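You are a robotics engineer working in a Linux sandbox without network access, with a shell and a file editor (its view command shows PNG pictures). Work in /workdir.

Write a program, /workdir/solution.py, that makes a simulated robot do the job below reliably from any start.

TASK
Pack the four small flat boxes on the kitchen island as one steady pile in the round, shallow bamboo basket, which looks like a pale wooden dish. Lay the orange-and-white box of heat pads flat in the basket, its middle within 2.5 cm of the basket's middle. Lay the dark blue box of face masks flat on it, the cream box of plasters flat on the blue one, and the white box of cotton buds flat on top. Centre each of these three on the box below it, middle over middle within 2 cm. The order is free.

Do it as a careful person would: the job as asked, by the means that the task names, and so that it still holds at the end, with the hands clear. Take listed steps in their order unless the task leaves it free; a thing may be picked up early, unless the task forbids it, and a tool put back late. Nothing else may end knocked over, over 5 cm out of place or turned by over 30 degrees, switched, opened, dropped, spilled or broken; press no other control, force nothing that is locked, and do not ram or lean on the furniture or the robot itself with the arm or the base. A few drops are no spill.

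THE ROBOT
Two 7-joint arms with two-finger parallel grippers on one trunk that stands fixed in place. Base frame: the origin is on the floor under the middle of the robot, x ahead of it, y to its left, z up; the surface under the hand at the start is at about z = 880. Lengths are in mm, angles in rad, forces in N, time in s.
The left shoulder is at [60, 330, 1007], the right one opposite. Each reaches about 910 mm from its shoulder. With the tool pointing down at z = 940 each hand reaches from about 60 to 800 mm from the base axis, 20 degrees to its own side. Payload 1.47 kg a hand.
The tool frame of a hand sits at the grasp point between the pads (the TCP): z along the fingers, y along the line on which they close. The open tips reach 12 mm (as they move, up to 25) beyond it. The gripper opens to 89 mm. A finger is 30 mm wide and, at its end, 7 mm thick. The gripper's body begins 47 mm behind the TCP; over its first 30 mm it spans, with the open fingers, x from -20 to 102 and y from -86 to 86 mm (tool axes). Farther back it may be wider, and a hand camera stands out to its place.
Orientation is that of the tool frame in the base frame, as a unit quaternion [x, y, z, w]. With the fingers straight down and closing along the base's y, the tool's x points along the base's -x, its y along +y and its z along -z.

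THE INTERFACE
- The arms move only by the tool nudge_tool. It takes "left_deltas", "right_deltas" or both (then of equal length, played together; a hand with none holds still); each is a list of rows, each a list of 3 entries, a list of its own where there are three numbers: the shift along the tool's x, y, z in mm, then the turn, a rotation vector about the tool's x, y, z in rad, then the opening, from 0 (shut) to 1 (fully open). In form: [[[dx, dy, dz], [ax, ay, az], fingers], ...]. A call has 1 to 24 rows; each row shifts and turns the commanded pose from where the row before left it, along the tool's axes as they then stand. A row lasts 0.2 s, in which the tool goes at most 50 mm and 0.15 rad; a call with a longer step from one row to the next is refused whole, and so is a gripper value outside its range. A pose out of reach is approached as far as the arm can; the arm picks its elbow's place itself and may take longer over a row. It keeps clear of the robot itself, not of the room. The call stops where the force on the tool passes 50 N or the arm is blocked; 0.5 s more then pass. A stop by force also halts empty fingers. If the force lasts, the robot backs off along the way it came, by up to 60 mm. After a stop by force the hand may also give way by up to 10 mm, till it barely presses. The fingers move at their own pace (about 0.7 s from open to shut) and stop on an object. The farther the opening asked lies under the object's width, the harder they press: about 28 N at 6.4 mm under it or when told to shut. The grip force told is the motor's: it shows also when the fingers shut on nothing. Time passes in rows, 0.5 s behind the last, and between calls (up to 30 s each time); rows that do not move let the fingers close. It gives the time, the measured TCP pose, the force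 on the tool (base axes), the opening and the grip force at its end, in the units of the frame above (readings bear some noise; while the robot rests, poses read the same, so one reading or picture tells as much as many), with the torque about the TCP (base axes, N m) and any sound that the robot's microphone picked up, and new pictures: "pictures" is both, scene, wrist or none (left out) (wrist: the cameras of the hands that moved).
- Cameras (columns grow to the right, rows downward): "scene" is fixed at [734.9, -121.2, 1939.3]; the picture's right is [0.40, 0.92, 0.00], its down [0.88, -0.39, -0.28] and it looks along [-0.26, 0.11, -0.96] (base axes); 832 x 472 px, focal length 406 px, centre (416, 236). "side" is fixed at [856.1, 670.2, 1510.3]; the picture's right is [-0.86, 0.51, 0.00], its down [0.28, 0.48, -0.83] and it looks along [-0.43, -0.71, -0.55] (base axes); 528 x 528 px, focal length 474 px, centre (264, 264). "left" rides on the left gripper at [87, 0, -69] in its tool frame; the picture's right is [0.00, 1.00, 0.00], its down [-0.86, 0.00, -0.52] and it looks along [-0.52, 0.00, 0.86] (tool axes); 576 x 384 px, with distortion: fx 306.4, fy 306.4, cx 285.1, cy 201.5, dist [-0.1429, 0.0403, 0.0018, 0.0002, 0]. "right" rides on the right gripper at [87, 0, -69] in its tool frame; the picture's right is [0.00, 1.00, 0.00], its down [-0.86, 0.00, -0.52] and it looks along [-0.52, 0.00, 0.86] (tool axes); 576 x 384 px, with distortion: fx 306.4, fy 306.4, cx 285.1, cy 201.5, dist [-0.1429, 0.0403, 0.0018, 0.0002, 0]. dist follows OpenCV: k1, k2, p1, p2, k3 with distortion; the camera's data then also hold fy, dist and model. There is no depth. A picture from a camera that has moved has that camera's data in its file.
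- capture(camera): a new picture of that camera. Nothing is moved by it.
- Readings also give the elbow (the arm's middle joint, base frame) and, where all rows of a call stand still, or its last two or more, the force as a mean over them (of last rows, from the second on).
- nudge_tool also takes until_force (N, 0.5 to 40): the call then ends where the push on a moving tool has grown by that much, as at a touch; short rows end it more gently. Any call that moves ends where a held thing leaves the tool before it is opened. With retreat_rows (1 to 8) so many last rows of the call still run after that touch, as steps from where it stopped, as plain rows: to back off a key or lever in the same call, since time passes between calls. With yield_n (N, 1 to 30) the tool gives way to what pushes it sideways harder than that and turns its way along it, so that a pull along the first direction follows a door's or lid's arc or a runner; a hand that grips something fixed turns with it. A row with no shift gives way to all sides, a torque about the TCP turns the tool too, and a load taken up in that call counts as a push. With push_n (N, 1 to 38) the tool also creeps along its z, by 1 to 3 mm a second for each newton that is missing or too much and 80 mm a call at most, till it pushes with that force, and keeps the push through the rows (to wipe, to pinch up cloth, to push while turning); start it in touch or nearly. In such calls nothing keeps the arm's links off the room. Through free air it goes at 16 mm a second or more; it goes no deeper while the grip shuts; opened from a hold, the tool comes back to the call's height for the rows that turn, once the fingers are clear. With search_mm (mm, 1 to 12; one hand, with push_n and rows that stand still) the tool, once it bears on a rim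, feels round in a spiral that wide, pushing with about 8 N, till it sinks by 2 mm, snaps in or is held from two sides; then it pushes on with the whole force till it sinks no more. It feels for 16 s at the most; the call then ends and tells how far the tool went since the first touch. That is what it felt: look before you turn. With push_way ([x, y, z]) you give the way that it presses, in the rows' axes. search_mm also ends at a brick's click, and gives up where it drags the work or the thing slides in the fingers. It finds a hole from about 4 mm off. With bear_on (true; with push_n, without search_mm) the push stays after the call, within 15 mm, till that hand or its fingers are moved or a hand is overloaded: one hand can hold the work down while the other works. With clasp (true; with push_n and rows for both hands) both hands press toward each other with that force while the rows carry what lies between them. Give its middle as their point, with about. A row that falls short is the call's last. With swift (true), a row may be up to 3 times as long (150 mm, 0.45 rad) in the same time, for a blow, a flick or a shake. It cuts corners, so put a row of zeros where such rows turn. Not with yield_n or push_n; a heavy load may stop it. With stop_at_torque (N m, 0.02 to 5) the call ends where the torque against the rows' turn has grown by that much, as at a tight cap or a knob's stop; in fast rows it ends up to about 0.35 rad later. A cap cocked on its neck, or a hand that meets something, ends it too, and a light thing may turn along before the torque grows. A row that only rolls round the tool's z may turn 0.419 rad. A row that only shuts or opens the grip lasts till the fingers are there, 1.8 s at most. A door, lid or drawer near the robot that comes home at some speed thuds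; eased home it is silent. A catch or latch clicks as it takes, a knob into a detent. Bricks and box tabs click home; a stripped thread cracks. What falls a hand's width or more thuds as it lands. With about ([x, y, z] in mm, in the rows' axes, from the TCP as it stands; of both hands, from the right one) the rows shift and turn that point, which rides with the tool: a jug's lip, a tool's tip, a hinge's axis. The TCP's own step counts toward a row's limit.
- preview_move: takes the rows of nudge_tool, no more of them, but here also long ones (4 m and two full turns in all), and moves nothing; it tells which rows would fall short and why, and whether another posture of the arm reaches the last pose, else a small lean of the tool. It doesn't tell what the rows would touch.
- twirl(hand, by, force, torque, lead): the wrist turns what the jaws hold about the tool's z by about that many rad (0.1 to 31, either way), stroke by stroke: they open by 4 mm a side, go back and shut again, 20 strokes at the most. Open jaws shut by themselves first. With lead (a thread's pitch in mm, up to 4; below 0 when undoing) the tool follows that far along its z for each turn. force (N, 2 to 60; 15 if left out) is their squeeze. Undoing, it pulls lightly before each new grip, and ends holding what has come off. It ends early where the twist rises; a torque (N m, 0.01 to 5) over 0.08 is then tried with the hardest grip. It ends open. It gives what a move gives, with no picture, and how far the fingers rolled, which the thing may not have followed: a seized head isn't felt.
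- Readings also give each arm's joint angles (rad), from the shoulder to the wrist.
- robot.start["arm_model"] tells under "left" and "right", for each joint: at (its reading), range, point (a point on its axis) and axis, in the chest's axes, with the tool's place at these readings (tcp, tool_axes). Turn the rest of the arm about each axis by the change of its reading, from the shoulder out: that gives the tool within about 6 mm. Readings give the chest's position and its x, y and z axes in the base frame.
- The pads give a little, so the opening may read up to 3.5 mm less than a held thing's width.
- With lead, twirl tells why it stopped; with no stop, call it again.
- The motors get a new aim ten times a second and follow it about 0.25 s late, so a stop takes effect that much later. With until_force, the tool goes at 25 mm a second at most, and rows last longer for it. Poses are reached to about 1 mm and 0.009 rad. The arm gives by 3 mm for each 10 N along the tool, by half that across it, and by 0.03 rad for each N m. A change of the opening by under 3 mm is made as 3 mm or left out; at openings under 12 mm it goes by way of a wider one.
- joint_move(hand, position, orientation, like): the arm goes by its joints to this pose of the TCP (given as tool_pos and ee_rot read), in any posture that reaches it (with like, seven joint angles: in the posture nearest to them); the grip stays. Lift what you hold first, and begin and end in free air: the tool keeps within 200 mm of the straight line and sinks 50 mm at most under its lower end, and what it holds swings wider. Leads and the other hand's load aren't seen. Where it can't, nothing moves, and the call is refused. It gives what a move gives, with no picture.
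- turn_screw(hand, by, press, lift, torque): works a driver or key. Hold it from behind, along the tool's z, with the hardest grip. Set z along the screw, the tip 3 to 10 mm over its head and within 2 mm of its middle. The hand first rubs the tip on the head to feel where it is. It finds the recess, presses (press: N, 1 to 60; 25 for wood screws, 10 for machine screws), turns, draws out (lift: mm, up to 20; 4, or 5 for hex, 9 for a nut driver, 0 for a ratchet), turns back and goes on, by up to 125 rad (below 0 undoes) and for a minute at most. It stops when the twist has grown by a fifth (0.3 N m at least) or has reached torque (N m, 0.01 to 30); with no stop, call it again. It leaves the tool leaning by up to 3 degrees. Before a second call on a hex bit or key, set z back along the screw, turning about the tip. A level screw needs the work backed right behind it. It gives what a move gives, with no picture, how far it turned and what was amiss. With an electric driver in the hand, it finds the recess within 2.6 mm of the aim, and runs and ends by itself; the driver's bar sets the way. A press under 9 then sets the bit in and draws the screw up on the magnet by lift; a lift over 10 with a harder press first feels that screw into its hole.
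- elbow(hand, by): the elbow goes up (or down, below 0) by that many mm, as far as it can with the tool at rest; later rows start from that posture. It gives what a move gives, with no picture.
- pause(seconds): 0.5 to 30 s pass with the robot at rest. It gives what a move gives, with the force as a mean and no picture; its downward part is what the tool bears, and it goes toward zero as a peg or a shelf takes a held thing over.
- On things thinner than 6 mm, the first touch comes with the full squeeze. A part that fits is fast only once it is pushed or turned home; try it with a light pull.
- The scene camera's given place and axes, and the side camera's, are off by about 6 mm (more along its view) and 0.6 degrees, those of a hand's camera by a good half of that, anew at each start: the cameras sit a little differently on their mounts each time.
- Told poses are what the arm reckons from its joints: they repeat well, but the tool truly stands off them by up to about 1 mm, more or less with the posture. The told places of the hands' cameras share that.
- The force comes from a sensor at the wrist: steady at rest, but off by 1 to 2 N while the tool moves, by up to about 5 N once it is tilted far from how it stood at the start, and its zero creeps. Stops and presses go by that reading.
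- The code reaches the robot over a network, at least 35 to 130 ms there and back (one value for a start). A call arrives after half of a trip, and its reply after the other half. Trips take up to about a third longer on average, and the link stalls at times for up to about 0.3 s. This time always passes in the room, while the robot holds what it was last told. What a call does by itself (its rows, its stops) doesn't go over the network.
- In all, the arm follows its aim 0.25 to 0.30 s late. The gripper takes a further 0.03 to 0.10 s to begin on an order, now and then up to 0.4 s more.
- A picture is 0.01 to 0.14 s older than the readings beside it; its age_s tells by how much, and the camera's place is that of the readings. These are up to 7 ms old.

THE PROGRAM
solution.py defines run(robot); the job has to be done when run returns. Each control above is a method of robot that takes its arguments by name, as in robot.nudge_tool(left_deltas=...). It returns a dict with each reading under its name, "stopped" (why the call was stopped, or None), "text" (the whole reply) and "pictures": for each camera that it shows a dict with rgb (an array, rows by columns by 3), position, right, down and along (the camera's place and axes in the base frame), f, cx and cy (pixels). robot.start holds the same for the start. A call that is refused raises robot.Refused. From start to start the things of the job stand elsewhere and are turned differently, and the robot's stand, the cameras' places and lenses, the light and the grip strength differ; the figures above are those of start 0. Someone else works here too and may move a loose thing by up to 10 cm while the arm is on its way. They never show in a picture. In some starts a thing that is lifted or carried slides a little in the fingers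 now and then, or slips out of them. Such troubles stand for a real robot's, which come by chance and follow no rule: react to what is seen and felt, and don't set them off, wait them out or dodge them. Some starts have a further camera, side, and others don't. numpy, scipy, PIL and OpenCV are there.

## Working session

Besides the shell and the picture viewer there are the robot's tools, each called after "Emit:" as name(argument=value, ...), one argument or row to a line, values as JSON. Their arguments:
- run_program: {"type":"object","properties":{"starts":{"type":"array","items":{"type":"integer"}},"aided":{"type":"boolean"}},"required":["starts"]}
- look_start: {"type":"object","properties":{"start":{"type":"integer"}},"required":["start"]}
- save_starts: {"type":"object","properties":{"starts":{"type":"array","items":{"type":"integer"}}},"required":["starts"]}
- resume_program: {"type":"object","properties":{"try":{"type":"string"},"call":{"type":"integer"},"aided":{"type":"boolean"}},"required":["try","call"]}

Start 0 reads:
time_s: 0.0
left_tool_pos: [348.3, 179.8, 1122.3]
left_ee_rot: [-0.001, 1.0, 0.001, 0.0]
left_force: [0.0, 0.0, 0.0]
left_wrist_torque: [0.0, 0.0, 0.0]
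left_width: 88.7
left_grasp_force: 0.1
left_joint angles: [1.119, -0.565, -0.435, 2.053, -0.229, 1.613, -2.405]
left_elbow: [29.1, 445.1, 1280.0]
right_tool_pos: [376.2, -109.2, 1173.7]
right_ee_rot: [0.0, 1.0, 0.0, 0.001]
right_force: [0.0, 0.0, 0.0]
right_wrist_torque: [0.0, 0.0, 0.0]
right_width: 88.7
right_grasp_force: 0.1
right_joint angles: [0.901, -0.26, -0.234, 1.705, -0.061, 1.688, -2.473]
right_elbow: [53.0, -358.1, 1303.2]
chest position: [0.1, -0.0, 1007.1]
chest axes: [[1.0, 0.0, 0.0], [0.0, 1.0, 0.0], [0.0, 0.0, 1.0]]
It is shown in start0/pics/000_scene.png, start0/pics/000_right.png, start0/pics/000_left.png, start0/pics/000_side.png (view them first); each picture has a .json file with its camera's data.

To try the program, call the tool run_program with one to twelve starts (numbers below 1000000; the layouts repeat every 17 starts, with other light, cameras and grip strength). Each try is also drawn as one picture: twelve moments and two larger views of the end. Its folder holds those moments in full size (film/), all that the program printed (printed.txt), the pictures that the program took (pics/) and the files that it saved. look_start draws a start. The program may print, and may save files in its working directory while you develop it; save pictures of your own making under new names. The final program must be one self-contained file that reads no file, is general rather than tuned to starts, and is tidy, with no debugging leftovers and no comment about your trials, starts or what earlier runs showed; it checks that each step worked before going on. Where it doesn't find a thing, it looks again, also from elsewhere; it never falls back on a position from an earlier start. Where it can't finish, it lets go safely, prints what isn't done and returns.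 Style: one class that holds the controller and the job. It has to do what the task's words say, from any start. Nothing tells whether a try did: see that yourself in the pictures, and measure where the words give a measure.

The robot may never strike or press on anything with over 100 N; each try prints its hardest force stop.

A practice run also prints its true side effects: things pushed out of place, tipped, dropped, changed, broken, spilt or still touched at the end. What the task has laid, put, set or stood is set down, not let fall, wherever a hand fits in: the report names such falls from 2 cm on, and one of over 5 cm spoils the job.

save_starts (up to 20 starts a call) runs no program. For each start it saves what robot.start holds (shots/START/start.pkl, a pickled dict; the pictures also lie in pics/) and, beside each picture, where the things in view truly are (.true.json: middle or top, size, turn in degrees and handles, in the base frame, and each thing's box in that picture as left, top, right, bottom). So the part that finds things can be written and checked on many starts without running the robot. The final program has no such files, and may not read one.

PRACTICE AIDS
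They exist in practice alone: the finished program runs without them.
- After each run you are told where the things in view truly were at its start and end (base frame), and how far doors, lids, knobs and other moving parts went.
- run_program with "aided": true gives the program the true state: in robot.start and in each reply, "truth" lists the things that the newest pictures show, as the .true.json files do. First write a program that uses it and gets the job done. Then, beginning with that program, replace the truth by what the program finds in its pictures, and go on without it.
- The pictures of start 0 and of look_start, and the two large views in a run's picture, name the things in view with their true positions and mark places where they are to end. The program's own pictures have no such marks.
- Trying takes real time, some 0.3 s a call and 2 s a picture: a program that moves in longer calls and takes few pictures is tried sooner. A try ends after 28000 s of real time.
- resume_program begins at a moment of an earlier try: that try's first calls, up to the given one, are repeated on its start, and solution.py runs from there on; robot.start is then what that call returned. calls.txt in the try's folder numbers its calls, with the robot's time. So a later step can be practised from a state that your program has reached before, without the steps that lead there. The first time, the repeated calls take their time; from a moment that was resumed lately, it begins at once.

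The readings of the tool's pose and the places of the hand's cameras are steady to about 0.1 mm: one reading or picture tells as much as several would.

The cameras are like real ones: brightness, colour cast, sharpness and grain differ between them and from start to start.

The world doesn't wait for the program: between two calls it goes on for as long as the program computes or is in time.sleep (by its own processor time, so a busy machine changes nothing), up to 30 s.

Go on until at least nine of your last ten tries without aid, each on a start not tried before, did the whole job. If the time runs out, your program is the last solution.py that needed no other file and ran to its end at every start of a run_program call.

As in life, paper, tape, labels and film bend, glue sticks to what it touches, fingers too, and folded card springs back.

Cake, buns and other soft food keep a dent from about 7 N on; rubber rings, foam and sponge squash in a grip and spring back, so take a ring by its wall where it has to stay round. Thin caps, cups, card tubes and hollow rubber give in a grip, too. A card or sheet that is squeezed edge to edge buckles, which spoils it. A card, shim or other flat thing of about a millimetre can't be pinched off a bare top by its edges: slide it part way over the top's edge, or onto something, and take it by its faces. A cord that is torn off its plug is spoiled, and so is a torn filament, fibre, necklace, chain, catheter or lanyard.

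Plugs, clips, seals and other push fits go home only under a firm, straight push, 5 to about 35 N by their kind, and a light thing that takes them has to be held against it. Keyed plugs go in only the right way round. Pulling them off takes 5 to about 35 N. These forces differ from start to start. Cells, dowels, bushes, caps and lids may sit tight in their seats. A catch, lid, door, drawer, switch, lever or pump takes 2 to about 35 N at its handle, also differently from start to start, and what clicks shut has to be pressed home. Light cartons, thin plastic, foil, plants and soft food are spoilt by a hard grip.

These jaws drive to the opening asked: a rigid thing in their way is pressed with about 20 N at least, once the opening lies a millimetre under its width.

```bash
cd /workdir; ls -laR . | head -50; cat start0/pics/*.json; nproc; free -g; python3 -c "import cv2, scipy, numpy; print(cv2.__version__, scipy.__version__, numpy.__version__)"
```

```text
.:
total 16
drwxr-xr-x  4 agent agent 4096 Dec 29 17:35 .
drwxr-xr-x 22 root  root  4096 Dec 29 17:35 ..
drwxr-xr-x  2 agent agent 4096 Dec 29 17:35 pics
drwxr-xr-x  3 agent agent 4096 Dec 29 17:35 start0

./pics:
total 8
drwxr-xr-x 2 agent agent 4096 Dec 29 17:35 .
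drwxr-xr-x 4 agent agent 4096 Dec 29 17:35 ..

./start0:
total 12
drwxr-xr-x 3 agent agent 4096 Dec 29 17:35 .
drwxr-xr-x 4 agent agent 4096 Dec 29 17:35 ..
drwxr-xr-x 2 agent agent 4096 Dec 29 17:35 pics

./start0/pics:
total 1764
drwxr-xr-x 2 agent agent   4096 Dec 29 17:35 .
drwxr-xr-x 3 agent agent   4096 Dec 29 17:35 ..
-rw-r--r-- 1 agent agent    272 Jan  1  1970 000_left.json
-rw-r--r-- 1 agent agent 308223 Jan  1  1970 000_left.png
-rw-r--r-- 1 agent agent    272 Jan  1  1970 000_right.json
-rw-r--r-- 1 agent agent 304706 Jan  1  1970 000_right.png
-rw-r--r-- 1 agent agent    195 Jan  1  1970 000_scene.json
-rw-r--r-- 1 agent agent 710737 Jan  1  1970 000_scene.png
-rw-r--r-- 1 agent agent    194 Jan  1  1970 000_side.json
-rw-r--r-- 1 agent agent 448853 Jan  1  1970 000_side.png
{"position": [262.7, 179.8, 1191.5], "right": [-0.0012, 1.0, -0.0006], "down": [0.8573, 0.0013, 0.5148], "along": [0.5148, 0.0001, -0.8573], "f": 306.4, "cx": 285.1, "cy": 201.5, "fy": 306.4, "dist": [-0.1429, 0.0403, 0.0018, 0.0002, 0], "model": "radial", "age_s": 0.042}{"position": [288.4, -109.4, 1243.6], "right": [-0.0004, 1.0, -0.0013], "down": [0.8562, 0.001, 0.5167], "along": [0.5167, -0.0009, -0.8562], "f": 306.4, "cx": 285.1, "cy": 201.5, "fy": 306.4, "dist": [-0.1429, 0.0403, 0.0018, 0.0002, 0], "model": "radial", "age_s": 0.04}{"position": [734.9, -121.2, 1939.3], "right": [0.403, 0.9152, 0.0], "down": [0.8782, -0.3867, -0.2815], "along": [-0.2576, 0.1134, -0.9596], "f": 405.5, "cx": 416.0, "cy": 236.0, "age_s": 0.095}{"position": [856.1, 670.2, 1510.3], "right": [-0.8584, 0.513, 0.0], "down": [0.2846, 0.4762, -0.832], "along": [-0.4268, -0.7142, -0.5547], "f": 473.8, "cx": 264.0, "cy": 264.0, "age_s": 0.096}2
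               total        used        free      shared  buff/cache   available
Mem:               3           0           3           0           0           3
Swap:              0           0           0
4.12.0 1.16.1 2.3.5
```

View /workdir/start0/pics/000_scene.png

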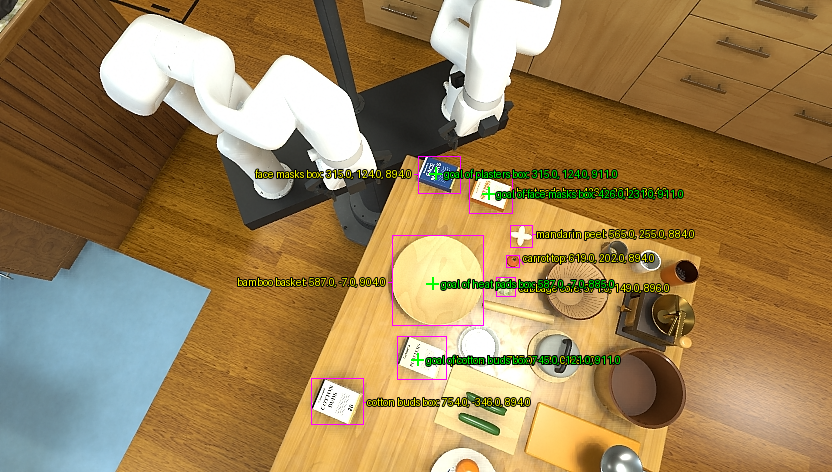

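View /workdir/start0/pics/000_right.png

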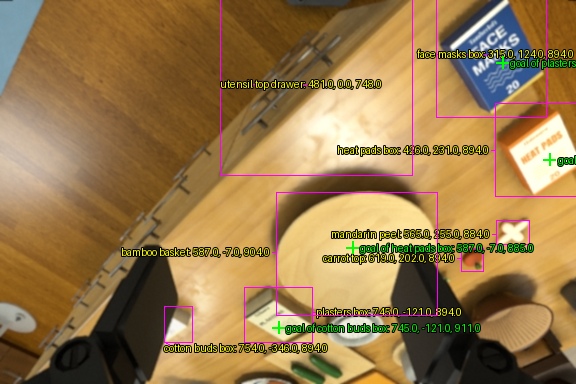

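View /workdir/start0/pics/000_left.png

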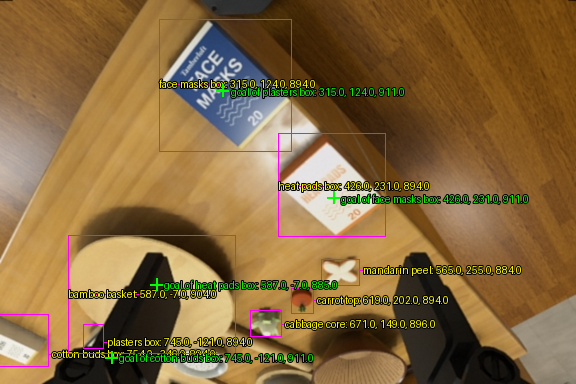

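View /workdir/start0/pics/000_side.png

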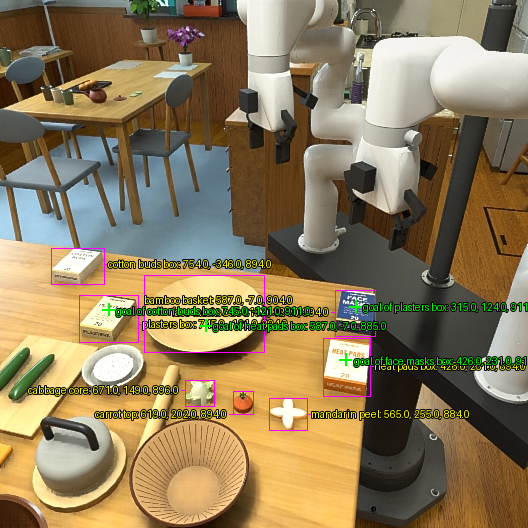

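Emit:
save_starts(
  starts=[0,1,2,3,4,5,6,7,8,9,10,11,12,13,14,15,16],
)

```text
shots/0: start.pkl, pics/000_scene.true.json, pics/000_right.true.json, pics/000_left.true.json, pics/000_side.true.json
shots/1: start.pkl, pics/000_scene.true.json, pics/000_right.true.json, pics/000_left.true.json, pics/000_side.true.json
shots/2: start.pkl, pics/000_scene.true.json, pics/000_right.true.json, pics/000_left.true.json, pics/000_side.true.json
shots/3: start.pkl, pics/000_scene.true.json, pics/000_right.true.json, pics/000_left.true.json, pics/000_side.true.json
shots/4: start.pkl, pics/000_scene.true.json, pics/000_right.true.json, pics/000_left.true.json, pics/000_side.true.json
shots/5: start.pkl, pics/000_scene.true.json, pics/000_right.true.json, pics/000_left.true.json, pics/000_side.true.json
shots/6: start.pkl, pics/000_scene.true.json, pics/000_right.true.json, pics/000_left.true.json, pics/000_side.true.json
shots/7: start.pkl, pics/000_scene.true.json, pics/000_right.true.json, pics/000_left.true.json, pics/000_side.true.json
shots/8: start.pkl, pics/000_scene.true.json, pics/000_right.true.json, pics/000_left.true.json, pics/000_side.true.json
shots/9: start.pkl, pics/000_scene.true.json, pics/000_right.true.json, pics/000_left.true.json, pics/000_side.true.json
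shots/10: start.pkl, pics/000_scene.true.json, pics/000_right.true.json, pics/000_left.true.json, pics/000_side.true.json
shots/11: start.pkl, pics/000_scene.true.json, pics/000_right.true.json, pics/000_left.true.json, pics/000_side.true.json
shots/12: start.pkl, pics/000_scene.true.json, pics/000_right.true.json, pics/000_left.true.json, pics/000_side.true.json
shots/13: start.pkl, pics/000_scene.true.json, pics/000_right.true.json, pics/000_left.true.json, pics/000_side.true.json
shots/14: start.pkl, pics/000_scene.true.json, pics/000_right.true.json, pics/000_left.true.json, pics/000_side.true.json
shots/15: start.pkl, pics/000_scene.true.json, pics/000_right.true.json, pics/000_left.true.json, pics/000_side.true.json
shots/16: start.pkl, pics/000_scene.true.json, pics/000_right.true.json, pics/000_left.true.json, pics/000_side.true.json
```

```bash
cd /workdir; ls shots/0 shots/0/pics; cat shots/0/pics/000_scene.true.json; python3 -c "
import pickle, numpy as np
d=pickle.load(open('shots/0/start.pkl','rb'))
def show(d,ind=0):
    for k,v in d.items():
        if isinstance(v,dict):
            print(' '*ind,k); show(v,ind+2)
        elif isinstance(v,np.ndarray): print(' '*ind,k,v.shape,v.dtype)
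        else: print(' '*ind,k,repr(v))
show(d)
"
```

```text
shots/0:
pics
start.pkl

shots/0/pics:
000_left.json
000_left.png
000_left.true.json
000_right.json
000_right.png
000_right.true.json
000_scene.json
000_scene.png
000_scene.true.json
000_side.json
000_side.png
000_side.true.json
{"time_s": 0.0, "things": [{"name": "heat pads box", "centre": [426.0, 231.0, 894.0], "size": [70.0, 100.0, 28.0], "yaw": 135.0, "tilt": 0, "foot_top_z": [880.0, 908.0], "box": [469, 175, 512, 213]}, {"name": "fruit basket", "top": [587.0, -7.0, 885.0], "size": [108.0, 108.0], "yaw": 135.0}, {"name": "face masks box", "centre": [315.0, 124.0, 894.0], "size": [70.0, 100.0, 28.0], "yaw": 135.0, "tilt": 0, "foot_top_z": [880.0, 908.0], "box": [418, 156, 460, 193]}, {"name": "plasters box", "centre": [745.0, -121.0, 894.0], "size": [70.0, 100.0, 28.0], "yaw": 135.0, "tilt": 0, "foot_top_z": [880.0, 908.0], "box": [397, 336, 446, 379]}, {"name": "cotton buds box", "centre": [754.0, -346.0, 894.0], "size": [70.0, 100.0, 28.0], "yaw": 135.0, "tilt": 0, "foot_top_z": [880.0, 908.0], "box": [311, 378, 363, 424]}, {"name": "mandarin peel", "centre": [565.0, 255.0, 884.0], "size": [62.0, 61.0, 8.0], "yaw": 135.0, "tilt": 0, "foot_top_z": [880.0, 888.0], "box": [510, 225, 532, 247]}, {"name": "carrot top", "centre": [619.0, 202.0, 894.0], "size": [32.0, 32.0, 29.0], "yaw": 175.0, "tilt": 0, "foot_top_z": [880.0, 909.0], "box": [506, 255, 519, 267]}, {"name": "bamboo basket", "centre": [587.0, -7.0, 904.0], "size": [230.0, 219.0, 49.0], "yaw": 135.0, "tilt": 0, "foot_top_z": [880.0, 929.0], "box": [392, 235, 483, 325]}, {"name": "cabbage core", "centre": [671.0, 149.0, 896.0], "size": [51.0, 49.0, 32.0], "yaw": -145.0, "tilt": 0, "foot_top_z": [880.0, 912.0], "box": [496, 277, 515, 296]}, {"name":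 "utensil top drawer", "centre": [481.0, 0.0, 748.0], "handles": [[374.0, -107.0, 790.0]], "moves": "slides", "axis": [-0.71, -0.71, 0.0], "now": 0.0, "shut_open": [0.0, 276.0]}]} stopped None
 text 'time_s: 0.0\nleft_tool_pos: [348.3, 179.8, 1122.3]\nleft_ee_rot: [-0.001, 1.0, 0.001, 0.0]\nleft_force: [0.0, 0.0, 0.0]\nleft_wrist_torque: [0.0, 0.0, 0.0]\nleft_width: 88.7\nleft_grasp_force: 0.1\nleft_joint angles: [1.119, -0.565, -0.435, 2.053, -0.229, 1.613, -2.405]\nleft_elbow: [29.1, 445.1, 1280.0]\nright_tool_pos: [376.2, -109.2, 1173.7]\nright_ee_rot: [0.0, 1.0, 0.0, 0.001]\nright_force: [0.0, 0.0, 0.0]\nright_wrist_torque: [0.0, 0.0, 0.0]\nright_width: 88.7\nright_grasp_force: 0.1\nright_joint angles: [0.901, -0.26, -0.234, 1.705, -0.061, 1.688, -2.473]\nright_elbow: [53.0, -358.1, 1303.2]\nchest position: [0.1, -0.0, 1007.1]\nchest axes: [[1.0, 0.0, 0.0], [0.0, 1.0, 0.0], [0.0, 0.0, 1.0]]'
 time_s 0.0
 left_tool_pos [348.3, 179.8, 1122.3]
 left_ee_rot [-0.001, 1.0, 0.001, 0.0]
 left_force [0.0, 0.0, 0.0]
 left_wrist_torque [0.0, 0.0, 0.0]
 left_width 88.7
 left_grasp_force 0.1
 left_joint angles [1.119, -0.565, -0.435, 2.053, -0.229, 1.613, -2.405]
 left_elbow [29.1, 445.1, 1280.0]
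 right_tool_pos [376.2, -109.2, 1173.7]
 right_ee_rot [0.0, 1.0, 0.0, 0.001]
 right_force [0.0, 0.0, 0.0]
 right_wrist_torque [0.0, 0.0, 0.0]
 right_width 88.7
 right_grasp_force 0.1
 right_joint angles [0.901, -0.26, -0.234, 1.705, -0.061, 1.688, -2.473]
 right_elbow [53.0, -358.1, 1303.2]
 chest position [0.1, -0.0, 1007.1]
 chest axes [[1.0, 0.0, 0.0], [0.0, 1.0, 0.0], [0.0, 0.0, 1.0]]
 pictures
   scene
     position (3,) float64
     right (3,) float64
     down (3,) float64
     along (3,) float64
     f 405.5
     cx 416.0
     cy 236.0
     age_s 0.095
     rgb (472, 832, 3) uint8
   right
     position (3,) float64
     right (3,) float64
     down (3,) float64
     along (3,) float64
     f 306.4
     cx 285.1
     cy 201.5
     fy 306.4
     dist (5,) float64
     model 'radial'
     age_s 0.04
     rgb (384, 576, 3) uint8
   left
     position (3,) float64
     right (3,) float64
     down (3,) float64
     along (3,) float64
     f 306.4
     cx 285.1
     cy 201.5
     fy 306.4
     dist (5,) float64
     model 'radial'
     age_s 0.042
     rgb (384, 576, 3) uint8
   side
     position (3,) float64
     right (3,) float64
     down (3,) float64
     along (3,) float64
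     f 473.8
     cx 264.0
     cy 264.0
     age_s 0.096
     rgb (528, 528, 3) uint8
 arm_model
   left
     at [1.11823, -0.56618, -0.43494, 2.05198, -0.22846, 1.61251, -2.40541]
     range [[-3.05433, 3.05433], [-2.02458, 2.05949], [-3.05433, 3.05433], [-0.05236, 3.15905], [-3.05433, 3.05433], [-1.65806, 3.10669], [-3.05433, 3.05433]]
     point [[60.0, 330.0, 0.0], [60.0, 330.0, 0.0], [-8.7, 471.3, 247.3], [28.7, 444.9, 272.8], [292.1, 230.4, 362.1], [292.1, 230.4, 362.1], [348.4, 179.6, 265.1]]
     axis [[0.0, 0.0, -1.0], [0.8993, 0.4373, 0.0], [0.2346, -0.4823, -0.844], [0.66, 0.7164, -0.226], [-0.7412, 0.67, -0.0406], [0.6706, 0.7418, 0.0002], [0.0006, -0.0009, 1.0]]
     slides [False, False, False, False, False, False, False]
     tcp [348.3, 179.7, 115.3]
     tool_axes [[-1.0, -0.0012, 0.0006], [-0.0012, 1.0, 0.0009], [-0.0006, 0.0009, -1.0]]
   right
     at [0.90129, -0.2597, -0.23335, 1.70588, -0.06039, 1.68704, -2.47348]
     range [[-3.05433, 3.05433], [-2.02458, 2.05949], [-3.05433, 3.05433], [-0.05236, 3.15905], [-3.05433, 3.05433], [-1.65806, 3.10669], [-3.05433, 3.05433]]
     point [[60.0, -330.0, 0.0], [60.0, -330.0, 0.0], [13.3, -389.0, 283.2], [53.5, -357.8, 296.3], [316.1, -156.2, 413.3], [316.1, -156.2, 413.3], [375.9, -109.1, 316.4]]
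     axis [[0.0, 0.0, 1.0], [-0.7842, 0.6205, 0.0], [-0.1593, -0.2014, 0.9665], [-0.6243, 0.779, 0.0594], [0.7793, 0.6156, 0.1174], [-0.6198, 0.7848, -0.0006], [0.0014, 0.0003, -1.0]]
     slides [False, False, False, False, False, False, False]
     tcp [376.1, -109.1, 166.6]
     tool_axes [[-1.0, -0.0004, -0.0014], [-0.0004, 1.0, 0.0003], [0.0014, 0.0003, -1.0]]
```

```bash
cd /workdir; cat > tabl.py <<'E'
import json,glob,pickle,sys,os
import numpy as np
for s in sorted(map(int,os.listdir('shots'))):
    d=pickle.load(open(f'shots/{s}/start.pkl','rb'))
    th={}
    for f in glob.glob(f'shots/{s}/pics/*.true.json'):
        for t in json.load(open(f))['things']:
            th.setdefault(t['name'],t).setdefault('cams',[]).append(f.split('_')[-1].split('.')[0])
    print('== start',s,'L',d['left_tool_pos'],d['left_ee_rot'],'R',d['right_tool_pos'],d['right_ee_rot'],'chest',d['chest position'], list(d['pictures']))
    sc=d['pictures']['scene']; print('   scene',sc['position'],sc['along'],sc['f'],sc['rgb'].shape)
    for n,t in th.items():
        print('   ',n,t.get('centre',t.get('top')),t.get('size'),t.get('yaw'),t.get('tilt'),t.get('foot_top_z'),t['cams'])
E
python3 tabl.py
```

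```text
== start 0 L [348.3, 179.8, 1122.3] [-0.001, 1.0, 0.001, 0.0] R [376.2, -109.2, 1173.7] [0.0, 1.0, 0.0, 0.001] chest [0.1, -0.0, 1007.1] ['scene', 'right', 'left', 'side']
   scene [ 734.9 -121.2 1939.3] [-0.2576  0.1134 -0.9596] 405.5 (472, 832, 3)
    heat pads box [426.0, 231.0, 894.0] [70.0, 100.0, 28.0] 135.0 0 [880.0, 908.0] ['side', 'scene', 'right', 'left']
    fruit basket [587.0, -7.0, 885.0] [108.0, 108.0] 135.0 None None ['side', 'scene', 'right', 'left']
    face masks box [315.0, 124.0, 894.0] [70.0, 100.0, 28.0] 135.0 0 [880.0, 908.0] ['side', 'scene', 'right', 'left']
    plasters box [745.0, -121.0, 894.0] [70.0, 100.0, 28.0] 135.0 0 [880.0, 908.0] ['side', 'scene', 'right', 'left']
    cotton buds box [754.0, -346.0, 894.0] [70.0, 100.0, 28.0] 135.0 0 [880.0, 908.0] ['side', 'scene', 'right', 'left']
    mandarin peel [565.0, 255.0, 884.0] [62.0, 61.0, 8.0] 135.0 0 [880.0, 888.0] ['side', 'scene', 'right', 'left']
    carrot top [619.0, 202.0, 894.0] [32.0, 32.0, 29.0] 175.0 0 [880.0, 909.0] ['side', 'scene', 'right', 'left']
    bamboo basket [587.0, -7.0, 904.0] [230.0, 219.0, 49.0] 135.0 0 [880.0, 929.0] ['side', 'scene', 'right', 'left']
    cabbage core [671.0, 149.0, 896.0] [51.0, 49.0, 32.0] -145.0 0 [880.0, 912.0] ['side', 'scene', 'right', 'left']
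    utensil top drawer [481.0, 0.0, 748.0] None None None None ['side', 'scene', 'right', 'left']
== start 1 L [361.0, 149.3, 1143.8] [0.001, 1.0, 0.0, -0.001] R [356.1, -162.7, 1130.9] [0.0, 1.0, 0.0, 0.0] chest [0.0, -0.1, 1007.0] ['scene', 'right', 'left', 'side']
   scene [ 423.2 -366.8 1886.6] [-0.0062  0.3444 -0.9388] 619.8 (472, 832, 3)
    heat pads box [284.0, 123.0, 894.0] [70.0, 100.0, 28.0] 135.0 0 [880.0, 908.0] ['side', 'scene', 'right', 'left']
    fruit basket [489.0, -32.0, 885.0] [108.0, 108.0] -137.0 None None ['side', 'scene', 'right', 'left']
    face masks box [405.0, 163.0, 894.0] [70.0, 100.0, 28.0] 135.0 0 [880.0, 908.0] ['side', 'scene', 'right', 'left']
    plasters box [748.0, -158.0, 894.0] [70.0, 100.0, 28.0] 135.0 0 [880.0, 908.0] ['side', 'scene', 'right', 'left']
    cotton buds box [702.0, -299.0, 894.0] [70.0, 100.0, 28.0] 135.0 0 [880.0, 908.0] ['side', 'scene', 'right', 'left']
    bamboo basket [489.0, -32.0, 904.0] [230.0, 219.0, 49.0] -137.0 0 [880.0, 929.0] ['side', 'scene', 'right', 'left']
    mandarin peel [530.0, 290.0, 884.0] [62.0, 61.0, 8.0] 135.0 0 [880.0, 888.0] ['side', 'scene', 'right', 'left']
    carrot top [583.0, 237.0, 894.0] [32.0, 32.0, 29.0] 175.0 0 [880.0, 909.0] ['side', 'scene', 'right', 'left']
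    cabbage core [635.0, 185.0, 896.0] [51.0, 49.0, 32.0] -145.0 0 [880.0, 912.0] ['side', 'scene', 'right', 'left']
    utensil top drawer [446.0, 35.0, 748.0] None None None None ['side', 'scene', 'right', 'left']
    wooden pestle [707.0, 184.0, 891.0] [24.0, 180.0, 23.0] 143.0 0 [880.0, 903.0] ['side', 'scene', 'right', 'left']
== start 2 L [365.5, 140.4, 1142.2] [0.0, 1.0, 0.0, 0.0] R [346.9, -181.7, 1173.9] [0.0, 1.0, 0.0, 0.0] chest [-0.0, -0.1, 1007.1] ['scene', 'right', 'left', 'side']
   scene [ 893.7 -242.6 2223.4] [-0.3325  0.1522 -0.9307] 537.7 (472, 832, 3)
    heat pads box [290.0, 115.0, 894.0] [70.0, 100.0, 28.0] 135.0 0 [880.0, 908.0] ['side', 'scene', 'right', 'left']
    fruit basket [552.0, 28.0, 885.0] [108.0, 108.0] 135.0 None None ['side', 'scene', 'right', 'left']
    face masks box [421.0, 185.0, 894.0] [70.0, 100.0, 28.0] 135.0 0 [880.0, 908.0] ['side', 'scene', 'right', 'left']
    plasters box [772.0, -276.0, 894.0] [70.0, 100.0, 28.0] 135.0 0 [880.0, 908.0] ['side', 'scene', 'right', 'left']
    cotton buds box [701.0, -86.0, 894.0] [70.0, 100.0, 28.0] 135.0 0 [880.0, 908.0] ['side', 'scene', 'right', 'left']
    bamboo basket [552.0, 28.0, 904.0] [230.0, 219.0, 49.0] 135.0 0 [880.0, 929.0] ['side', 'scene', 'right', 'left']
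    mandarin peel [530.0, 290.0, 884.0] [62.0, 61.0, 8.0] 135.0 0 [880.0, 888.0] ['side', 'scene', 'right', 'left']
    carrot top [583.0, 237.0, 894.0] [32.0, 32.0, 29.0] 175.0 0 [880.0, 909.0] ['side', 'scene', 'right', 'left']
    cabbage core [635.0, 185.0, 896.0] [51.0, 49.0, 32.0] -145.0 0 [880.0, 912.0] ['side', 'scene', 'right', 'left']
    utensil top drawer [446.0, 35.0, 748.0] None None None None ['side', 'scene', 'right', 'left']
    wooden pestle [707.0, 184.0, 891.0] [24.0, 180.0, 23.0] 143.0 0 [880.0, 903.0] ['side', 'scene', 'right', 'left']
== start 3 L [378.5, 102.3, 1194.1] [-0.001, 1.0, 0.0, 0.0] R [345.3, -184.5, 1187.5] [0.0, 1.0, -0.001, -0.001] chest [0.1, 0.1, 1006.9] ['scene', 'right', 'left', 'side']
   scene [ 327.8 -311.8 2255.7] [ 0.0705  0.2345 -0.9696] 648.4 (472, 832, 3)
    heat pads box [311.0, 119.0, 894.0] [70.0, 100.0, 28.0] 135.0 0 [880.0, 908.0] ['side', 'scene', 'right', 'left']
    fruit basket [523.0, -6.0, 885.0] [108.0, 108.0] 133.0 None None ['side', 'scene', 'right', 'left']
    face masks box [469.0, 190.0, 894.0] [70.0, 100.0, 28.0] 135.0 0 [880.0, 908.0] ['side', 'scene', 'right', 'left']
    plasters box [698.0, -315.0, 894.0] [70.0, 100.0, 28.0] 135.0 0 [880.0, 908.0] ['side', 'scene', 'right', 'left']
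    cotton buds box [651.0, -222.0, 894.0] [70.0, 100.0, 28.0] 135.0 0 [880.0, 908.0] ['side', 'scene', 'right', 'left']
    bamboo basket [523.0, -6.0, 904.0] [230.0, 219.0, 49.0] 133.0 0 [880.0, 929.0] ['side', 'scene', 'right', 'left']
    carrot top [583.0, 237.0, 894.0] [32.0, 32.0, 29.0] 175.0 0 [880.0, 909.0] ['side', 'scene', 'right', 'left']
    mandarin peel [530.0, 290.0, 884.0] [62.0, 61.0, 8.0] 135.0 0 [880.0, 888.0] ['side', 'scene', 'right', 'left']
    cabbage core [635.0, 185.0, 896.0] [51.0, 49.0, 32.0] -145.0 0 [880.0, 912.0] ['side', 'scene', 'right', 'left']
== start 4 L [365.9, 139.5, 1204.5] [0.0, 1.0, 0.0, -0.001] R [342.5, -189.8, 1140.7] [0.0, 1.0, 0.0, 0.0] chest [-0.0, -0.0, 1007.1] ['scene', 'right', 'left', 'side']
   scene [ 672.3 -210.3 1885.4] [-0.2269  0.1896 -0.9553] 422.2 (472, 832, 3)
    heat pads box [341.0, 79.0, 894.0] [70.0, 100.0, 28.0] 135.0 0 [880.0, 908.0] ['side', 'scene', 'right', 'left']
    fruit basket [538.0, -101.0, 885.0] [108.0, 108.0] -66.0 None None ['side', 'scene', 'right', 'left']
    face masks box [441.0, 151.0, 894.0] [70.0, 100.0, 28.0] 135.0 0 [880.0, 908.0] ['side', 'scene', 'right', 'left']
    plasters box [793.0, -157.0, 894.0] [70.0, 100.0, 28.0] 135.0 0 [880.0, 908.0] ['side', 'scene', 'right', 'left']
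    cotton buds box [677.0, -331.0, 894.0] [70.0, 100.0, 28.0] 135.0 0 [880.0, 908.0] ['side', 'scene', 'right', 'left']
    bamboo basket [538.0, -101.0, 904.0] [230.0, 219.0, 49.0] -66.0 0 [880.0, 929.0] ['side', 'scene', 'right', 'left']
    mandarin peel [565.0, 255.0, 884.0] [62.0, 61.0, 8.0] 135.0 0 [880.0, 888.0] ['side', 'scene', 'right', 'left']
    carrot top [619.0, 202.0, 894.0] [32.0, 32.0, 29.0] 175.0 0 [880.0, 909.0] ['side', 'scene', 'right', 'left']
    cabbage core [671.0, 149.0, 896.0] [51.0, 49.0, 32.0] -145.0 0 [880.0, 912.0] ['side', 'scene', 'right', 'left']
== start 5 L [370.2, 128.9, 1149.8] [0.0, 1.0, -0.001, 0.001] R [367.0, -137.4, 1124.1] [0.001, 1.0, -0.001, 0.0] chest [-0.1, 0.0, 1007.1] ['scene', 'right', 'left', 'side']
   scene [ 477.8  -29.6 1932.4] [-0.0752  0.0587 -0.9954] 407.4 (472, 832, 3)
    heat pads box [275.0, 138.0, 894.0] [70.0, 100.0, 28.0] 135.0 0 [880.0, 908.0] ['side', 'scene', 'right', 'left']
    fruit basket [546.0, 41.0, 885.0] [108.0, 108.0] 40.0 None None ['side', 'scene', 'right', 'left']
    face masks box [349.0, 81.0, 894.0] [70.0, 100.0, 28.0] 135.0 0 [880.0, 908.0] ['side', 'scene', 'right', 'left']
    plasters box [770.0, -90.0, 894.0] [70.0, 100.0, 28.0] 135.0 0 [880.0, 908.0] ['side', 'scene', 'right', 'left']
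    cotton buds box [693.0, -185.0, 894.0] [70.0, 100.0, 28.0] 135.0 0 [880.0, 908.0] ['side', 'scene', 'right', 'left']
    bamboo basket [546.0, 41.0, 904.0] [230.0, 219.0, 49.0] 40.0 0 [880.0, 929.0] ['side', 'scene', 'right', 'left']
    mandarin peel [565.0, 325.0, 884.0] [62.0, 61.0, 8.0] 135.0 0 [880.0, 888.0] ['side', 'scene', 'right', 'left']
    carrot top [619.0, 272.0, 894.0] [32.0, 32.0, 29.0] 175.0 0 [880.0, 909.0] ['side', 'scene', 'right', 'left']
    cabbage core [671.0, 220.0, 896.0] [51.0, 49.0, 32.0] -145.0 0 [880.0, 912.0] ['side', 'scene', 'right', 'left']
    utensil top drawer [481.0, 71.0, 748.0] None None None None ['side', 'scene', 'right', 'left']
== start 6 L [373.5, 118.4, 1122.9] [0.001, 1.0, 0.0, 0.001] R [346.8, -181.5, 1199.0] [0.0, 1.0, 0.0, 0.0] chest [-0.1, 0.1, 1007.1] ['scene', 'right', 'left', 'side']
   scene [ 705.6  178.5 1877.9] [-0.1839 -0.2865 -0.9403] 647.2 (472, 832, 3)
    heat pads box [339.0, 153.0, 894.0] [70.0, 100.0, 28.0] 135.0 0 [880.0, 908.0] ['side', 'scene', 'right', 'left']
    fruit basket [540.0, -53.0, 885.0] [108.0, 108.0] -135.0 None None ['side', 'scene', 'right', 'left']
    face masks box [485.0, 199.0, 894.0] [70.0, 100.0, 28.0] 135.0 0 [880.0, 908.0] ['side', 'scene', 'right', 'left']
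    plasters box [755.0, -236.0, 894.0] [70.0, 100.0, 28.0] 135.0 0 [880.0, 908.0] ['side', 'scene', 'right', 'left']
    cotton buds box [595.0, -245.0, 894.0] [70.0, 100.0, 28.0] 135.0 0 [880.0, 908.0] ['side', 'scene', 'right', 'left']
    bamboo basket [540.0, -53.0, 904.0] [230.0, 219.0, 49.0] -135.0 0 [880.0, 929.0] ['side', 'scene', 'right', 'left']
    mandarin peel [565.0, 255.0, 884.0] [62.0, 61.0, 8.0] 135.0 0 [880.0, 888.0] ['side', 'scene', 'right', 'left']
    carrot top [619.0, 202.0, 894.0] [32.0, 32.0, 29.0] 175.0 0 [880.0, 909.0] ['side', 'scene', 'right', 'left']
    cabbage core [671.0, 149.0, 896.0] [51.0, 49.0, 32.0] -145.0 0 [880.0, 912.0] ['side', 'scene', 'right', 'left']
    utensil top drawer [481.0, 0.0, 748.0] None None None None ['side', 'scene', 'right', 'left']
    wooden pestle [742.0, 148.0, 891.0] [24.0, 180.0, 23.0] 143.0 0 [880.0, 903.0] ['side', 'scene', 'right', 'left']
== start 7 L [382.9, 86.2, 1120.7] [0.0, 1.0, 0.0, 0.0] R [330.1, -210.6, 1166.0] [0.0, 1.0, 0.0, 0.0] chest [0.1, -0.1, 1006.9] ['scene', 'right', 'left', 'side']
   scene [ 457.3 -197.5 1913. ] [-0.0657  0.1678 -0.9836] 497.7 (472, 832, 3)
    heat pads box [334.0, 71.0, 894.0] [70.0, 100.0, 28.0] 135.0 0 [880.0, 908.0] ['side', 'scene', 'right', 'left']
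    fruit basket [534.0, -74.0, 885.0] [108.0, 108.0] 140.0 None None ['side', 'scene', 'right', 'left']
    face masks box [400.0, 165.0, 894.0] [70.0, 100.0, 28.0] 135.0 0 [880.0, 908.0] ['side', 'scene', 'right', 'left']
    plasters box [637.0, -233.0, 894.0] [70.0, 100.0, 28.0] 135.0 0 [880.0, 908.0] ['side', 'scene', 'right', 'left']
    cotton buds box [723.0, -281.0, 894.0] [70.0, 100.0, 28.0] 135.0 0 [880.0, 908.0] ['side', 'scene', 'right', 'left']
    bamboo basket [534.0, -74.0, 904.0] [230.0, 219.0, 49.0] 140.0 0 [880.0, 929.0] ['side', 'scene', 'right', 'left']
    mandarin peel [565.0, 255.0, 884.0] [62.0, 61.0, 8.0] 135.0 0 [880.0, 888.0] ['side', 'scene', 'right', 'left']
    carrot top [619.0, 202.0, 894.0] [32.0, 32.0, 29.0] 175.0 0 [880.0, 909.0] ['side', 'scene', 'right', 'left']
    cabbage core [671.0, 149.0, 896.0] [51.0, 49.0, 32.0] -145.0 0 [880.0, 912.0] ['side', 'scene', 'right', 'left']
    utensil top drawer [481.0, 0.0, 748.0] None None None None ['side', 'scene', 'right', 'left']
    wooden pestle [742.0, 148.0, 891.0] [24.0, 180.0, 23.0] 143.0 0 [880.0, 903.0] ['side', 'scene', 'right', 'left']
== start 8 L [351.2, 173.6, 1122.8] [0.0, 1.0, 0.0, 0.0] R [356.4, -162.3, 1120.5] [0.0, 1.0, 0.0, 0.0] chest [0.1, 0.1, 1006.9] ['scene', 'right', 'left', 'side']
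   scene [ 416.8  -75.  1949. ] [ 0.0376  0.0491 -0.9981] 648.4 (472, 832, 3)
    heat pads box [376.0, 98.0, 894.0] [70.0, 100.0, 28.0] 135.0 0 [880.0, 908.0] ['side', 'scene', 'right', 'left']
    fruit basket [552.0, 28.0, 885.0] [108.0, 108.0] 135.0 None None ['side', 'scene', 'right', 'left']
    face masks box [421.0, 212.0, 894.0] [70.0, 100.0, 28.0] 135.0 0 [880.0, 908.0] ['side', 'scene', 'right', 'left']
    plasters box [640.0, -261.0, 894.0] [70.0, 100.0, 28.0] 135.0 0 [880.0, 908.0] ['side', 'scene', 'right', 'left']
    cotton buds box [789.0, -274.0, 894.0] [70.0, 100.0, 28.0] 135.0 0 [880.0, 908.0] ['side', 'scene', 'right', 'left']
    mandarin peel [530.0, 290.0, 884.0] [62.0, 61.0, 8.0] 135.0 0 [880.0, 888.0] ['side', 'scene', 'right', 'left']
    bamboo basket [552.0, 28.0, 904.0] [230.0, 219.0, 49.0] 135.0 0 [880.0, 929.0] ['side', 'scene', 'right', 'left']
    carrot top [583.0, 237.0, 894.0] [32.0, 32.0, 29.0] 175.0 0 [880.0, 909.0] ['side', 'scene', 'right', 'left']
    cabbage core [635.0, 185.0, 896.0] [51.0, 49.0, 32.0] -145.0 0 [880.0, 912.0] ['side', 'scene', 'right', 'left']
    utensil top drawer [446.0, 35.0, 748.0] None None None None ['side', 'scene', 'right', 'left']
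    wooden pestle [707.0, 184.0, 891.0] [24.0, 180.0, 23.0] 143.0 0 [880.0, 903.0] ['side', 'scene', 'right', 'left']
== start 9 L [368.5, 132.4, 1191.8] [0.0, 1.0, 0.001, -0.001] R [359.1, -156.8, 1177.3] [0.0, 1.0, 0.0, 0.0] chest [0.0, -0.0, 1006.9] ['scene', 'right', 'left', 'side']
   scene [ 645.7  278.1 1881.2] [-0.1936 -0.2924 -0.9365] 648.4 (472, 832, 3)
    heat pads box [409.0, 132.0, 894.0] [70.0, 100.0, 28.0] 135.0 0 [880.0, 908.0] ['side', 'scene', 'right', 'left']
    fruit basket [557.0, -47.0, 885.0] [108.0, 108.0] -149.0 None None ['side', 'scene', 'right', 'left']
    face masks box [457.0, 259.0, 894.0] [70.0, 100.0, 28.0] 135.0 0 [880.0, 908.0] ['side', 'scene', 'right', 'left']
    plasters box [686.0, -249.0, 894.0] [70.0, 100.0, 28.0] 135.0 0 [880.0, 908.0] ['side', 'scene', 'right', 'left']
    cotton buds box [785.0, -280.0, 894.0] [70.0, 100.0, 28.0] 135.0 0 [880.0, 908.0] ['side', 'scene', 'right', 'left']
    bamboo basket [557.0, -47.0, 904.0] [230.0, 219.0, 49.0] -149.0 0 [880.0, 929.0] ['side', 'scene', 'right', 'left']
    mandarin peel [565.0, 255.0, 884.0] [62.0, 61.0, 8.0] 135.0 0 [880.0, 888.0] ['side', 'scene', 'right', 'left']
    carrot top [619.0, 202.0, 894.0] [32.0, 32.0, 29.0] 175.0 0 [880.0, 909.0] ['side', 'scene', 'right', 'left']
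    cabbage core [671.0, 149.0, 896.0] [51.0, 49.0, 32.0] -145.0 0 [880.0, 912.0] ['side', 'scene', 'right', 'left']
== start 10 L [350.4, 175.4, 1164.3] [0.0, 1.0, 0.0, 0.0] R [375.9, -109.2, 1108.7] [0.0, 1.0, 0.0, 0.0] chest [-0.0, -0.1, 1007.1] ['scene', 'right', 'left', 'side']
   scene [ 756.5  -96.5 1866.9] [-0.2946  0.1284 -0.9469] 441.3 (472, 832, 3)
    heat pads box [426.0, 206.0, 894.0] [70.0, 100.0, 28.0] 135.0 0 [880.0, 908.0] ['side', 'scene', 'right', 'left']
    fruit basket [587.0, 6.0, 885.0] [108.0, 108.0] -141.0 None None ['side', 'scene', 'right', 'left']
    face masks box [463.0, 342.0, 894.0] [70.0, 100.0, 28.0] 135.0 0 [880.0, 908.0] ['side', 'scene', 'right', 'left']
    plasters box [717.0, -242.0, 894.0] [70.0, 100.0, 28.0] 135.0 0 [880.0, 908.0] ['side', 'scene', 'right', 'left']
    cotton buds box [700.0, -141.0, 894.0] [70.0, 100.0, 28.0] 135.0 0 [880.0, 908.0] ['side', 'scene', 'right', 'left']
    bamboo basket [587.0, 6.0, 904.0] [230.0, 219.0, 49.0] -141.0 0 [880.0, 929.0] ['side', 'scene', 'right', 'left']
    mandarin peel [565.0, 325.0, 884.0] [62.0, 61.0, 8.0] 135.0 0 [880.0, 888.0] ['side', 'scene', 'right', 'left']
    carrot top [619.0, 272.0, 894.0] [32.0, 32.0, 29.0] 175.0 0 [880.0, 909.0] ['side', 'scene', 'right', 'left']
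    utensil top drawer [481.0, 71.0, 748.0] None None None None ['side', 'scene', 'right', 'left']
    cabbage core [671.0, 220.0, 896.0] [51.0, 49.0, 32.0] -145.0 0 [880.0, 912.0] ['side', 'scene', 'right', 'left']
== start 11 L [357.2, 159.9, 1129.3] [0.0, 1.0, 0.0, 0.0] R [363.5, -146.5, 1163.4] [0.001, 1.0, 0.0, 0.0] chest [-0.1, 0.1, 1006.9] ['scene', 'right', 'left', 'side']
   scene [ 562.1  -36.2 1981.1] [-0.1442  0.0293 -0.9891] 383.2 (472, 832, 3)
    heat pads box [265.0, 151.0, 894.0] [70.0, 100.0, 28.0] 135.0 0 [880.0, 908.0] ['side', 'scene', 'right', 'left']
    fruit basket [569.0, 40.0, 885.0] [108.0, 108.0] -44.0 None None ['side', 'scene', 'right', 'left']
    face masks box [412.0, 155.0, 894.0] [70.0, 100.0, 28.0] 135.0 0 [880.0, 908.0] ['side', 'scene', 'right', 'left']
    plasters box [694.0, -67.0, 894.0] [70.0, 100.0, 28.0] 135.0 0 [880.0, 908.0] ['side', 'scene', 'right', 'left']
    cotton buds box [815.0, -249.0, 894.0] [70.0, 100.0, 28.0] 135.0 0 [880.0, 908.0] ['side', 'scene', 'right', 'left']
    bamboo basket [569.0, 40.0, 904.0] [230.0, 219.0, 49.0] -44.0 0 [880.0, 929.0] ['side', 'scene', 'right', 'left']
    mandarin peel [565.0, 325.0, 884.0] [62.0, 61.0, 8.0] 135.0 0 [880.0, 888.0] ['side', 'scene', 'right', 'left']
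    carrot top [619.0, 272.0, 894.0] [32.0, 32.0, 29.0] 175.0 0 [880.0, 909.0] ['side', 'scene', 'right', 'left']
    cabbage core [671.0, 220.0, 896.0] [51.0, 49.0, 32.0] -145.0 0 [880.0, 912.0] ['side', 'scene', 'right', 'left']
    utensil top drawer [481.0, 71.0, 748.0] None None None None ['side', 'scene', 'right', 'left']
== start 12 L [375.0, 112.8, 1139.8] [0.0, 1.0, 0.0, 0.0] R [359.1, -156.5, 1106.2] [0.0, 1.0, 0.0, 0.0] chest [-0.1, -0.0, 1007.0] ['scene', 'right', 'left', 'side']
   scene [ 639.6 -343.2 1913.7] [-0.1716  0.3116 -0.9346] 505.7 (472, 832, 3)
    heat pads box [289.0, 49.0, 894.0] [70.0, 100.0, 28.0] 135.0 0 [880.0, 908.0] ['side', 'scene', 'right', 'left']
    fruit basket [516.0, -24.0, 885.0] [108.0, 108.0] 48.0 None None ['side', 'scene', 'right', 'left']
    face masks box [390.0, 158.0, 894.0] [70.0, 100.0, 28.0] 135.0 0 [880.0, 908.0] ['side', 'scene', 'right', 'left']
    plasters box [841.0, -204.0, 894.0] [70.0, 100.0, 28.0] 135.0 0 [880.0, 908.0] ['side', 'scene', 'right', 'left']
    cotton buds box [664.0, -165.0, 894.0] [70.0, 100.0, 28.0] 135.0 0 [880.0, 908.0] ['side', 'scene', 'right', 'left']
    bamboo basket [516.0, -24.0, 904.0] [230.0, 219.0, 49.0] 48.0 0 [880.0, 929.0] ['side', 'scene', 'right', 'left']
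    mandarin peel [530.0, 290.0, 884.0] [62.0, 61.0, 8.0] 135.0 0 [880.0, 888.0] ['side', 'scene', 'right', 'left']
    carrot top [583.0, 237.0, 894.0] [32.0, 32.0, 29.0] 175.0 0 [880.0, 909.0] ['side', 'scene', 'right', 'left']
    cabbage core [635.0, 185.0, 896.0] [51.0, 49.0, 32.0] -145.0 0 [880.0, 912.0] ['side', 'scene', 'right', 'left']
    utensil top drawer [446.0, 35.0, 748.0] None None None None ['side', 'scene', 'right', 'left']
    wooden pestle [707.0, 184.0, 891.0] [24.0, 180.0, 23.0] 143.0 0 [880.0, 903.0] ['side', 'scene', 'right', 'left']
    radish grating dish [742.0, 57.0, 892.0] [104.0, 104.0, 23.0] 135.0 0 [880.0, 903.0] ['side', 'scene', 'right', 'left']
== start 13 L [385.7, 67.4, 1168.1] [0.0, 1.0, 0.0, 0.0] R [335.0, -202.7, 1118.4] [0.0, 1.0, 0.0, 0.0] chest [-0.0, -0.1, 1007.0] ['scene', 'right', 'left', 'side']
   scene [ 756.7 -270.5 1857.7] [-0.3173  0.2021 -0.9266] 403.2 (472, 832, 3)
    heat pads box [310.0, 24.0, 894.0] [70.0, 100.0, 28.0] 135.0 0 [880.0, 908.0] ['side', 'scene', 'right', 'left']
    fruit basket [552.0, -25.0, 885.0] [108.0, 108.0] -46.0 None None ['side', 'scene', 'right', 'left']
    face masks box [418.0, 87.0, 894.0] [70.0, 100.0, 28.0] 135.0 0 [880.0, 908.0] ['side', 'scene', 'right', 'left']
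    plasters box [754.0, -286.0, 894.0] [70.0, 100.0, 28.0] 135.0 0 [880.0, 908.0] ['side', 'scene', 'right', 'left']
    cotton buds box [668.0, -214.0, 894.0] [70.0, 100.0, 28.0] 135.0 0 [880.0, 908.0] ['side', 'scene', 'right', 'left']
    bamboo basket [552.0, -25.0, 904.0] [230.0, 219.0, 49.0] -46.0 0 [880.0, 929.0] ['side', 'scene', 'right', 'left']
    mandarin peel [565.0, 255.0, 884.0] [62.0, 61.0, 8.0] 135.0 0 [880.0, 888.0] ['side', 'scene', 'right', 'left']
    carrot top [619.0, 202.0, 894.0] [32.0, 32.0, 29.0] 175.0 0 [880.0, 909.0] ['side', 'scene', 'right', 'left']
    cabbage core [671.0, 149.0, 896.0] [51.0, 49.0, 32.0] -145.0 0 [880.0, 912.0] ['side', 'scene', 'right', 'left']
    utensil top drawer [481.0, 0.0, 748.0] None None None None ['side', 'scene', 'right', 'left']
== start 14 L [370.6, 125.9, 1176.4] [0.0, 1.0, 0.0, 0.0] R [357.1, -160.3, 1137.4] [0.0, 1.0, 0.0, 0.001] chest [0.0, -0.0, 1007.0] ['scene', 'right', 'left', 'side']
   scene [ 481.9 -294.5 1937.1] [-0.04    0.2614 -0.9644] 609.2 (472, 832, 3)
    heat pads box [264.0, 82.0, 894.0] [70.0, 100.0, 28.0] 135.0 0 [880.0, 908.0] ['side', 'scene', 'right', 'left']
    fruit basket [505.0, -25.0, 885.0] [108.0, 108.0] -47.0 None None ['side', 'scene', 'right', 'left']
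    face masks box [363.0, 151.0, 894.0] [70.0, 100.0, 28.0] 135.0 0 [880.0, 908.0] ['side', 'scene', 'right', 'left']
    plasters box [810.0, -197.0, 894.0] [70.0, 100.0, 28.0] 135.0 0 [880.0, 908.0] ['side', 'scene', 'right', 'left']
    cotton buds box [639.0, -305.0, 894.0] [70.0, 100.0, 28.0] 135.0 0 [880.0, 908.0] ['side', 'scene', 'right', 'left']
    bamboo basket [505.0, -25.0, 904.0] [230.0, 219.0, 49.0] -47.0 0 [880.0, 929.0] ['side', 'scene', 'right', 'left']
    mandarin peel [530.0, 290.0, 884.0] [62.0, 61.0, 8.0] 135.0 0 [880.0, 888.0] ['side', 'scene', 'right', 'left']
    carrot top [583.0, 237.0, 894.0] [32.0, 32.0, 29.0] 175.0 0 [880.0, 909.0] ['side', 'scene', 'right', 'left']
    cabbage core [635.0, 185.0, 896.0] [51.0, 49.0, 32.0] -145.0 0 [880.0, 912.0] ['side', 'scene', 'right', 'left']
    utensil top drawer [446.0, 35.0, 748.0] None None None None ['side', 'scene', 'right', 'left']
    wooden pestle [707.0, 184.0, 891.0] [24.0, 180.0, 23.0] 143.0 0 [880.0, 903.0] ['side', 'scene', 'right', 'left']
== start 15 L [343.8, 187.6, 1179.3] [0.0, 1.0, 0.0, 0.0] R [378.2, -101.6, 1145.1] [0.001, 1.0, 0.0, 0.001] chest [0.1, 0.0, 1007.0] ['scene', 'right', 'left', 'side']
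   scene [ 593.4  102.9 1956.7] [-0.1192 -0.0922 -0.9886] 648.4 (472, 832, 3)
    heat pads box [370.0, 175.0, 894.0] [70.0, 100.0, 28.0] 135.0 0 [880.0, 908.0] ['side', 'scene', 'right', 'left']
    fruit basket [587.0, 64.0, 885.0] [108.0, 108.0] 135.0 None None ['side', 'scene', 'right', 'left']
    face masks box [464.0, 348.0, 894.0] [70.0, 100.0, 28.0] 135.0 0 [880.0, 908.0] ['side', 'scene', 'right', 'left']
    plasters box [861.0, -153.0, 894.0] [70.0, 100.0, 28.0] 135.0 0 [880.0, 908.0] ['side', 'scene', 'right', 'left']
    cotton buds box [748.0, -225.0, 894.0] [70.0, 100.0, 28.0] 135.0 0 [880.0, 908.0] ['side', 'scene', 'right', 'left']
    bamboo basket [587.0, 64.0, 904.0] [230.0, 219.0, 49.0] 135.0 0 [880.0, 929.0] ['side', 'scene', 'right', 'left']
    mandarin peel [565.0, 325.0, 884.0] [62.0, 61.0, 8.0] 135.0 0 [880.0, 888.0] ['side', 'scene', 'right', 'left']
    carrot top [619.0, 272.0, 894.0] [32.0, 32.0, 29.0] 175.0 0 [880.0, 909.0] ['side', 'scene', 'right', 'left']
    cabbage core [671.0, 220.0, 896.0] [51.0, 49.0, 32.0] -145.0 0 [880.0, 912.0] ['side', 'scene', 'right', 'left']
    utensil top drawer [481.0, 71.0, 748.0] None None None None ['side', 'scene', 'right', 'left']
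== start 16 L [343.3, 188.3, 1151.6] [0.0, 1.0, 0.0, 0.0] R [373.2, -119.2, 1111.0] [0.0, 1.0, 0.0, 0.0] chest [-0.0, 0.2, 1006.9] ['scene', 'right', 'left', 'side']
   scene [ 479.9  227.6 2256.3] [-0.0722 -0.1281 -0.9891] 648.4 (472, 832, 3)
    heat pads box [258.0, 81.0, 894.0] [70.0, 100.0, 28.0] 135.0 0 [880.0, 908.0] ['side', 'scene', 'right', 'left']
    fruit basket [452.0, -15.0, 885.0] [108.0, 108.0] 50.0 None None ['side', 'scene', 'right', 'left']
    face masks box [354.0, 305.0, 894.0] [70.0, 100.0, 28.0] 135.0 0 [880.0, 908.0] ['side', 'scene', 'right', 'left']
    plasters box [631.0, -80.0, 894.0] [70.0, 100.0, 28.0] 135.0 0 [880.0, 908.0] ['side', 'scene', 'right', 'left']
    cotton buds box [676.0, -199.0, 894.0] [70.0, 100.0, 28.0] 135.0 0 [880.0, 908.0] ['side', 'scene', 'right', 'left']
    bamboo basket [452.0, -15.0, 904.0] [230.0, 219.0, 49.0] 50.0 0 [880.0, 929.0] ['side', 'scene', 'right', 'left']
    mandarin peel [495.0, 325.0, 884.0] [62.0, 61.0, 8.0] 135.0 0 [880.0, 888.0] ['side', 'scene', 'right', 'left']
    carrot top [548.0, 272.0, 894.0] [32.0, 32.0, 29.0] 175.0 0 [880.0, 909.0] ['side', 'scene', 'right', 'left']
    cabbage core [600.0, 220.0, 896.0] [51.0, 49.0, 32.0] -145.0 0 [880.0, 912.0] ['side', 'scene', 'right', 'left']
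    utensil top drawer [410.0, 71.0, 748.0] None None None None ['side', 'scene', 'right', 'left']
    wooden pestle [672.0, 219.0, 891.0] [24.0, 180.0, 23.0] 143.0 0 [880.0, 903.0] ['side', 'scene', 'right', 'left']
```

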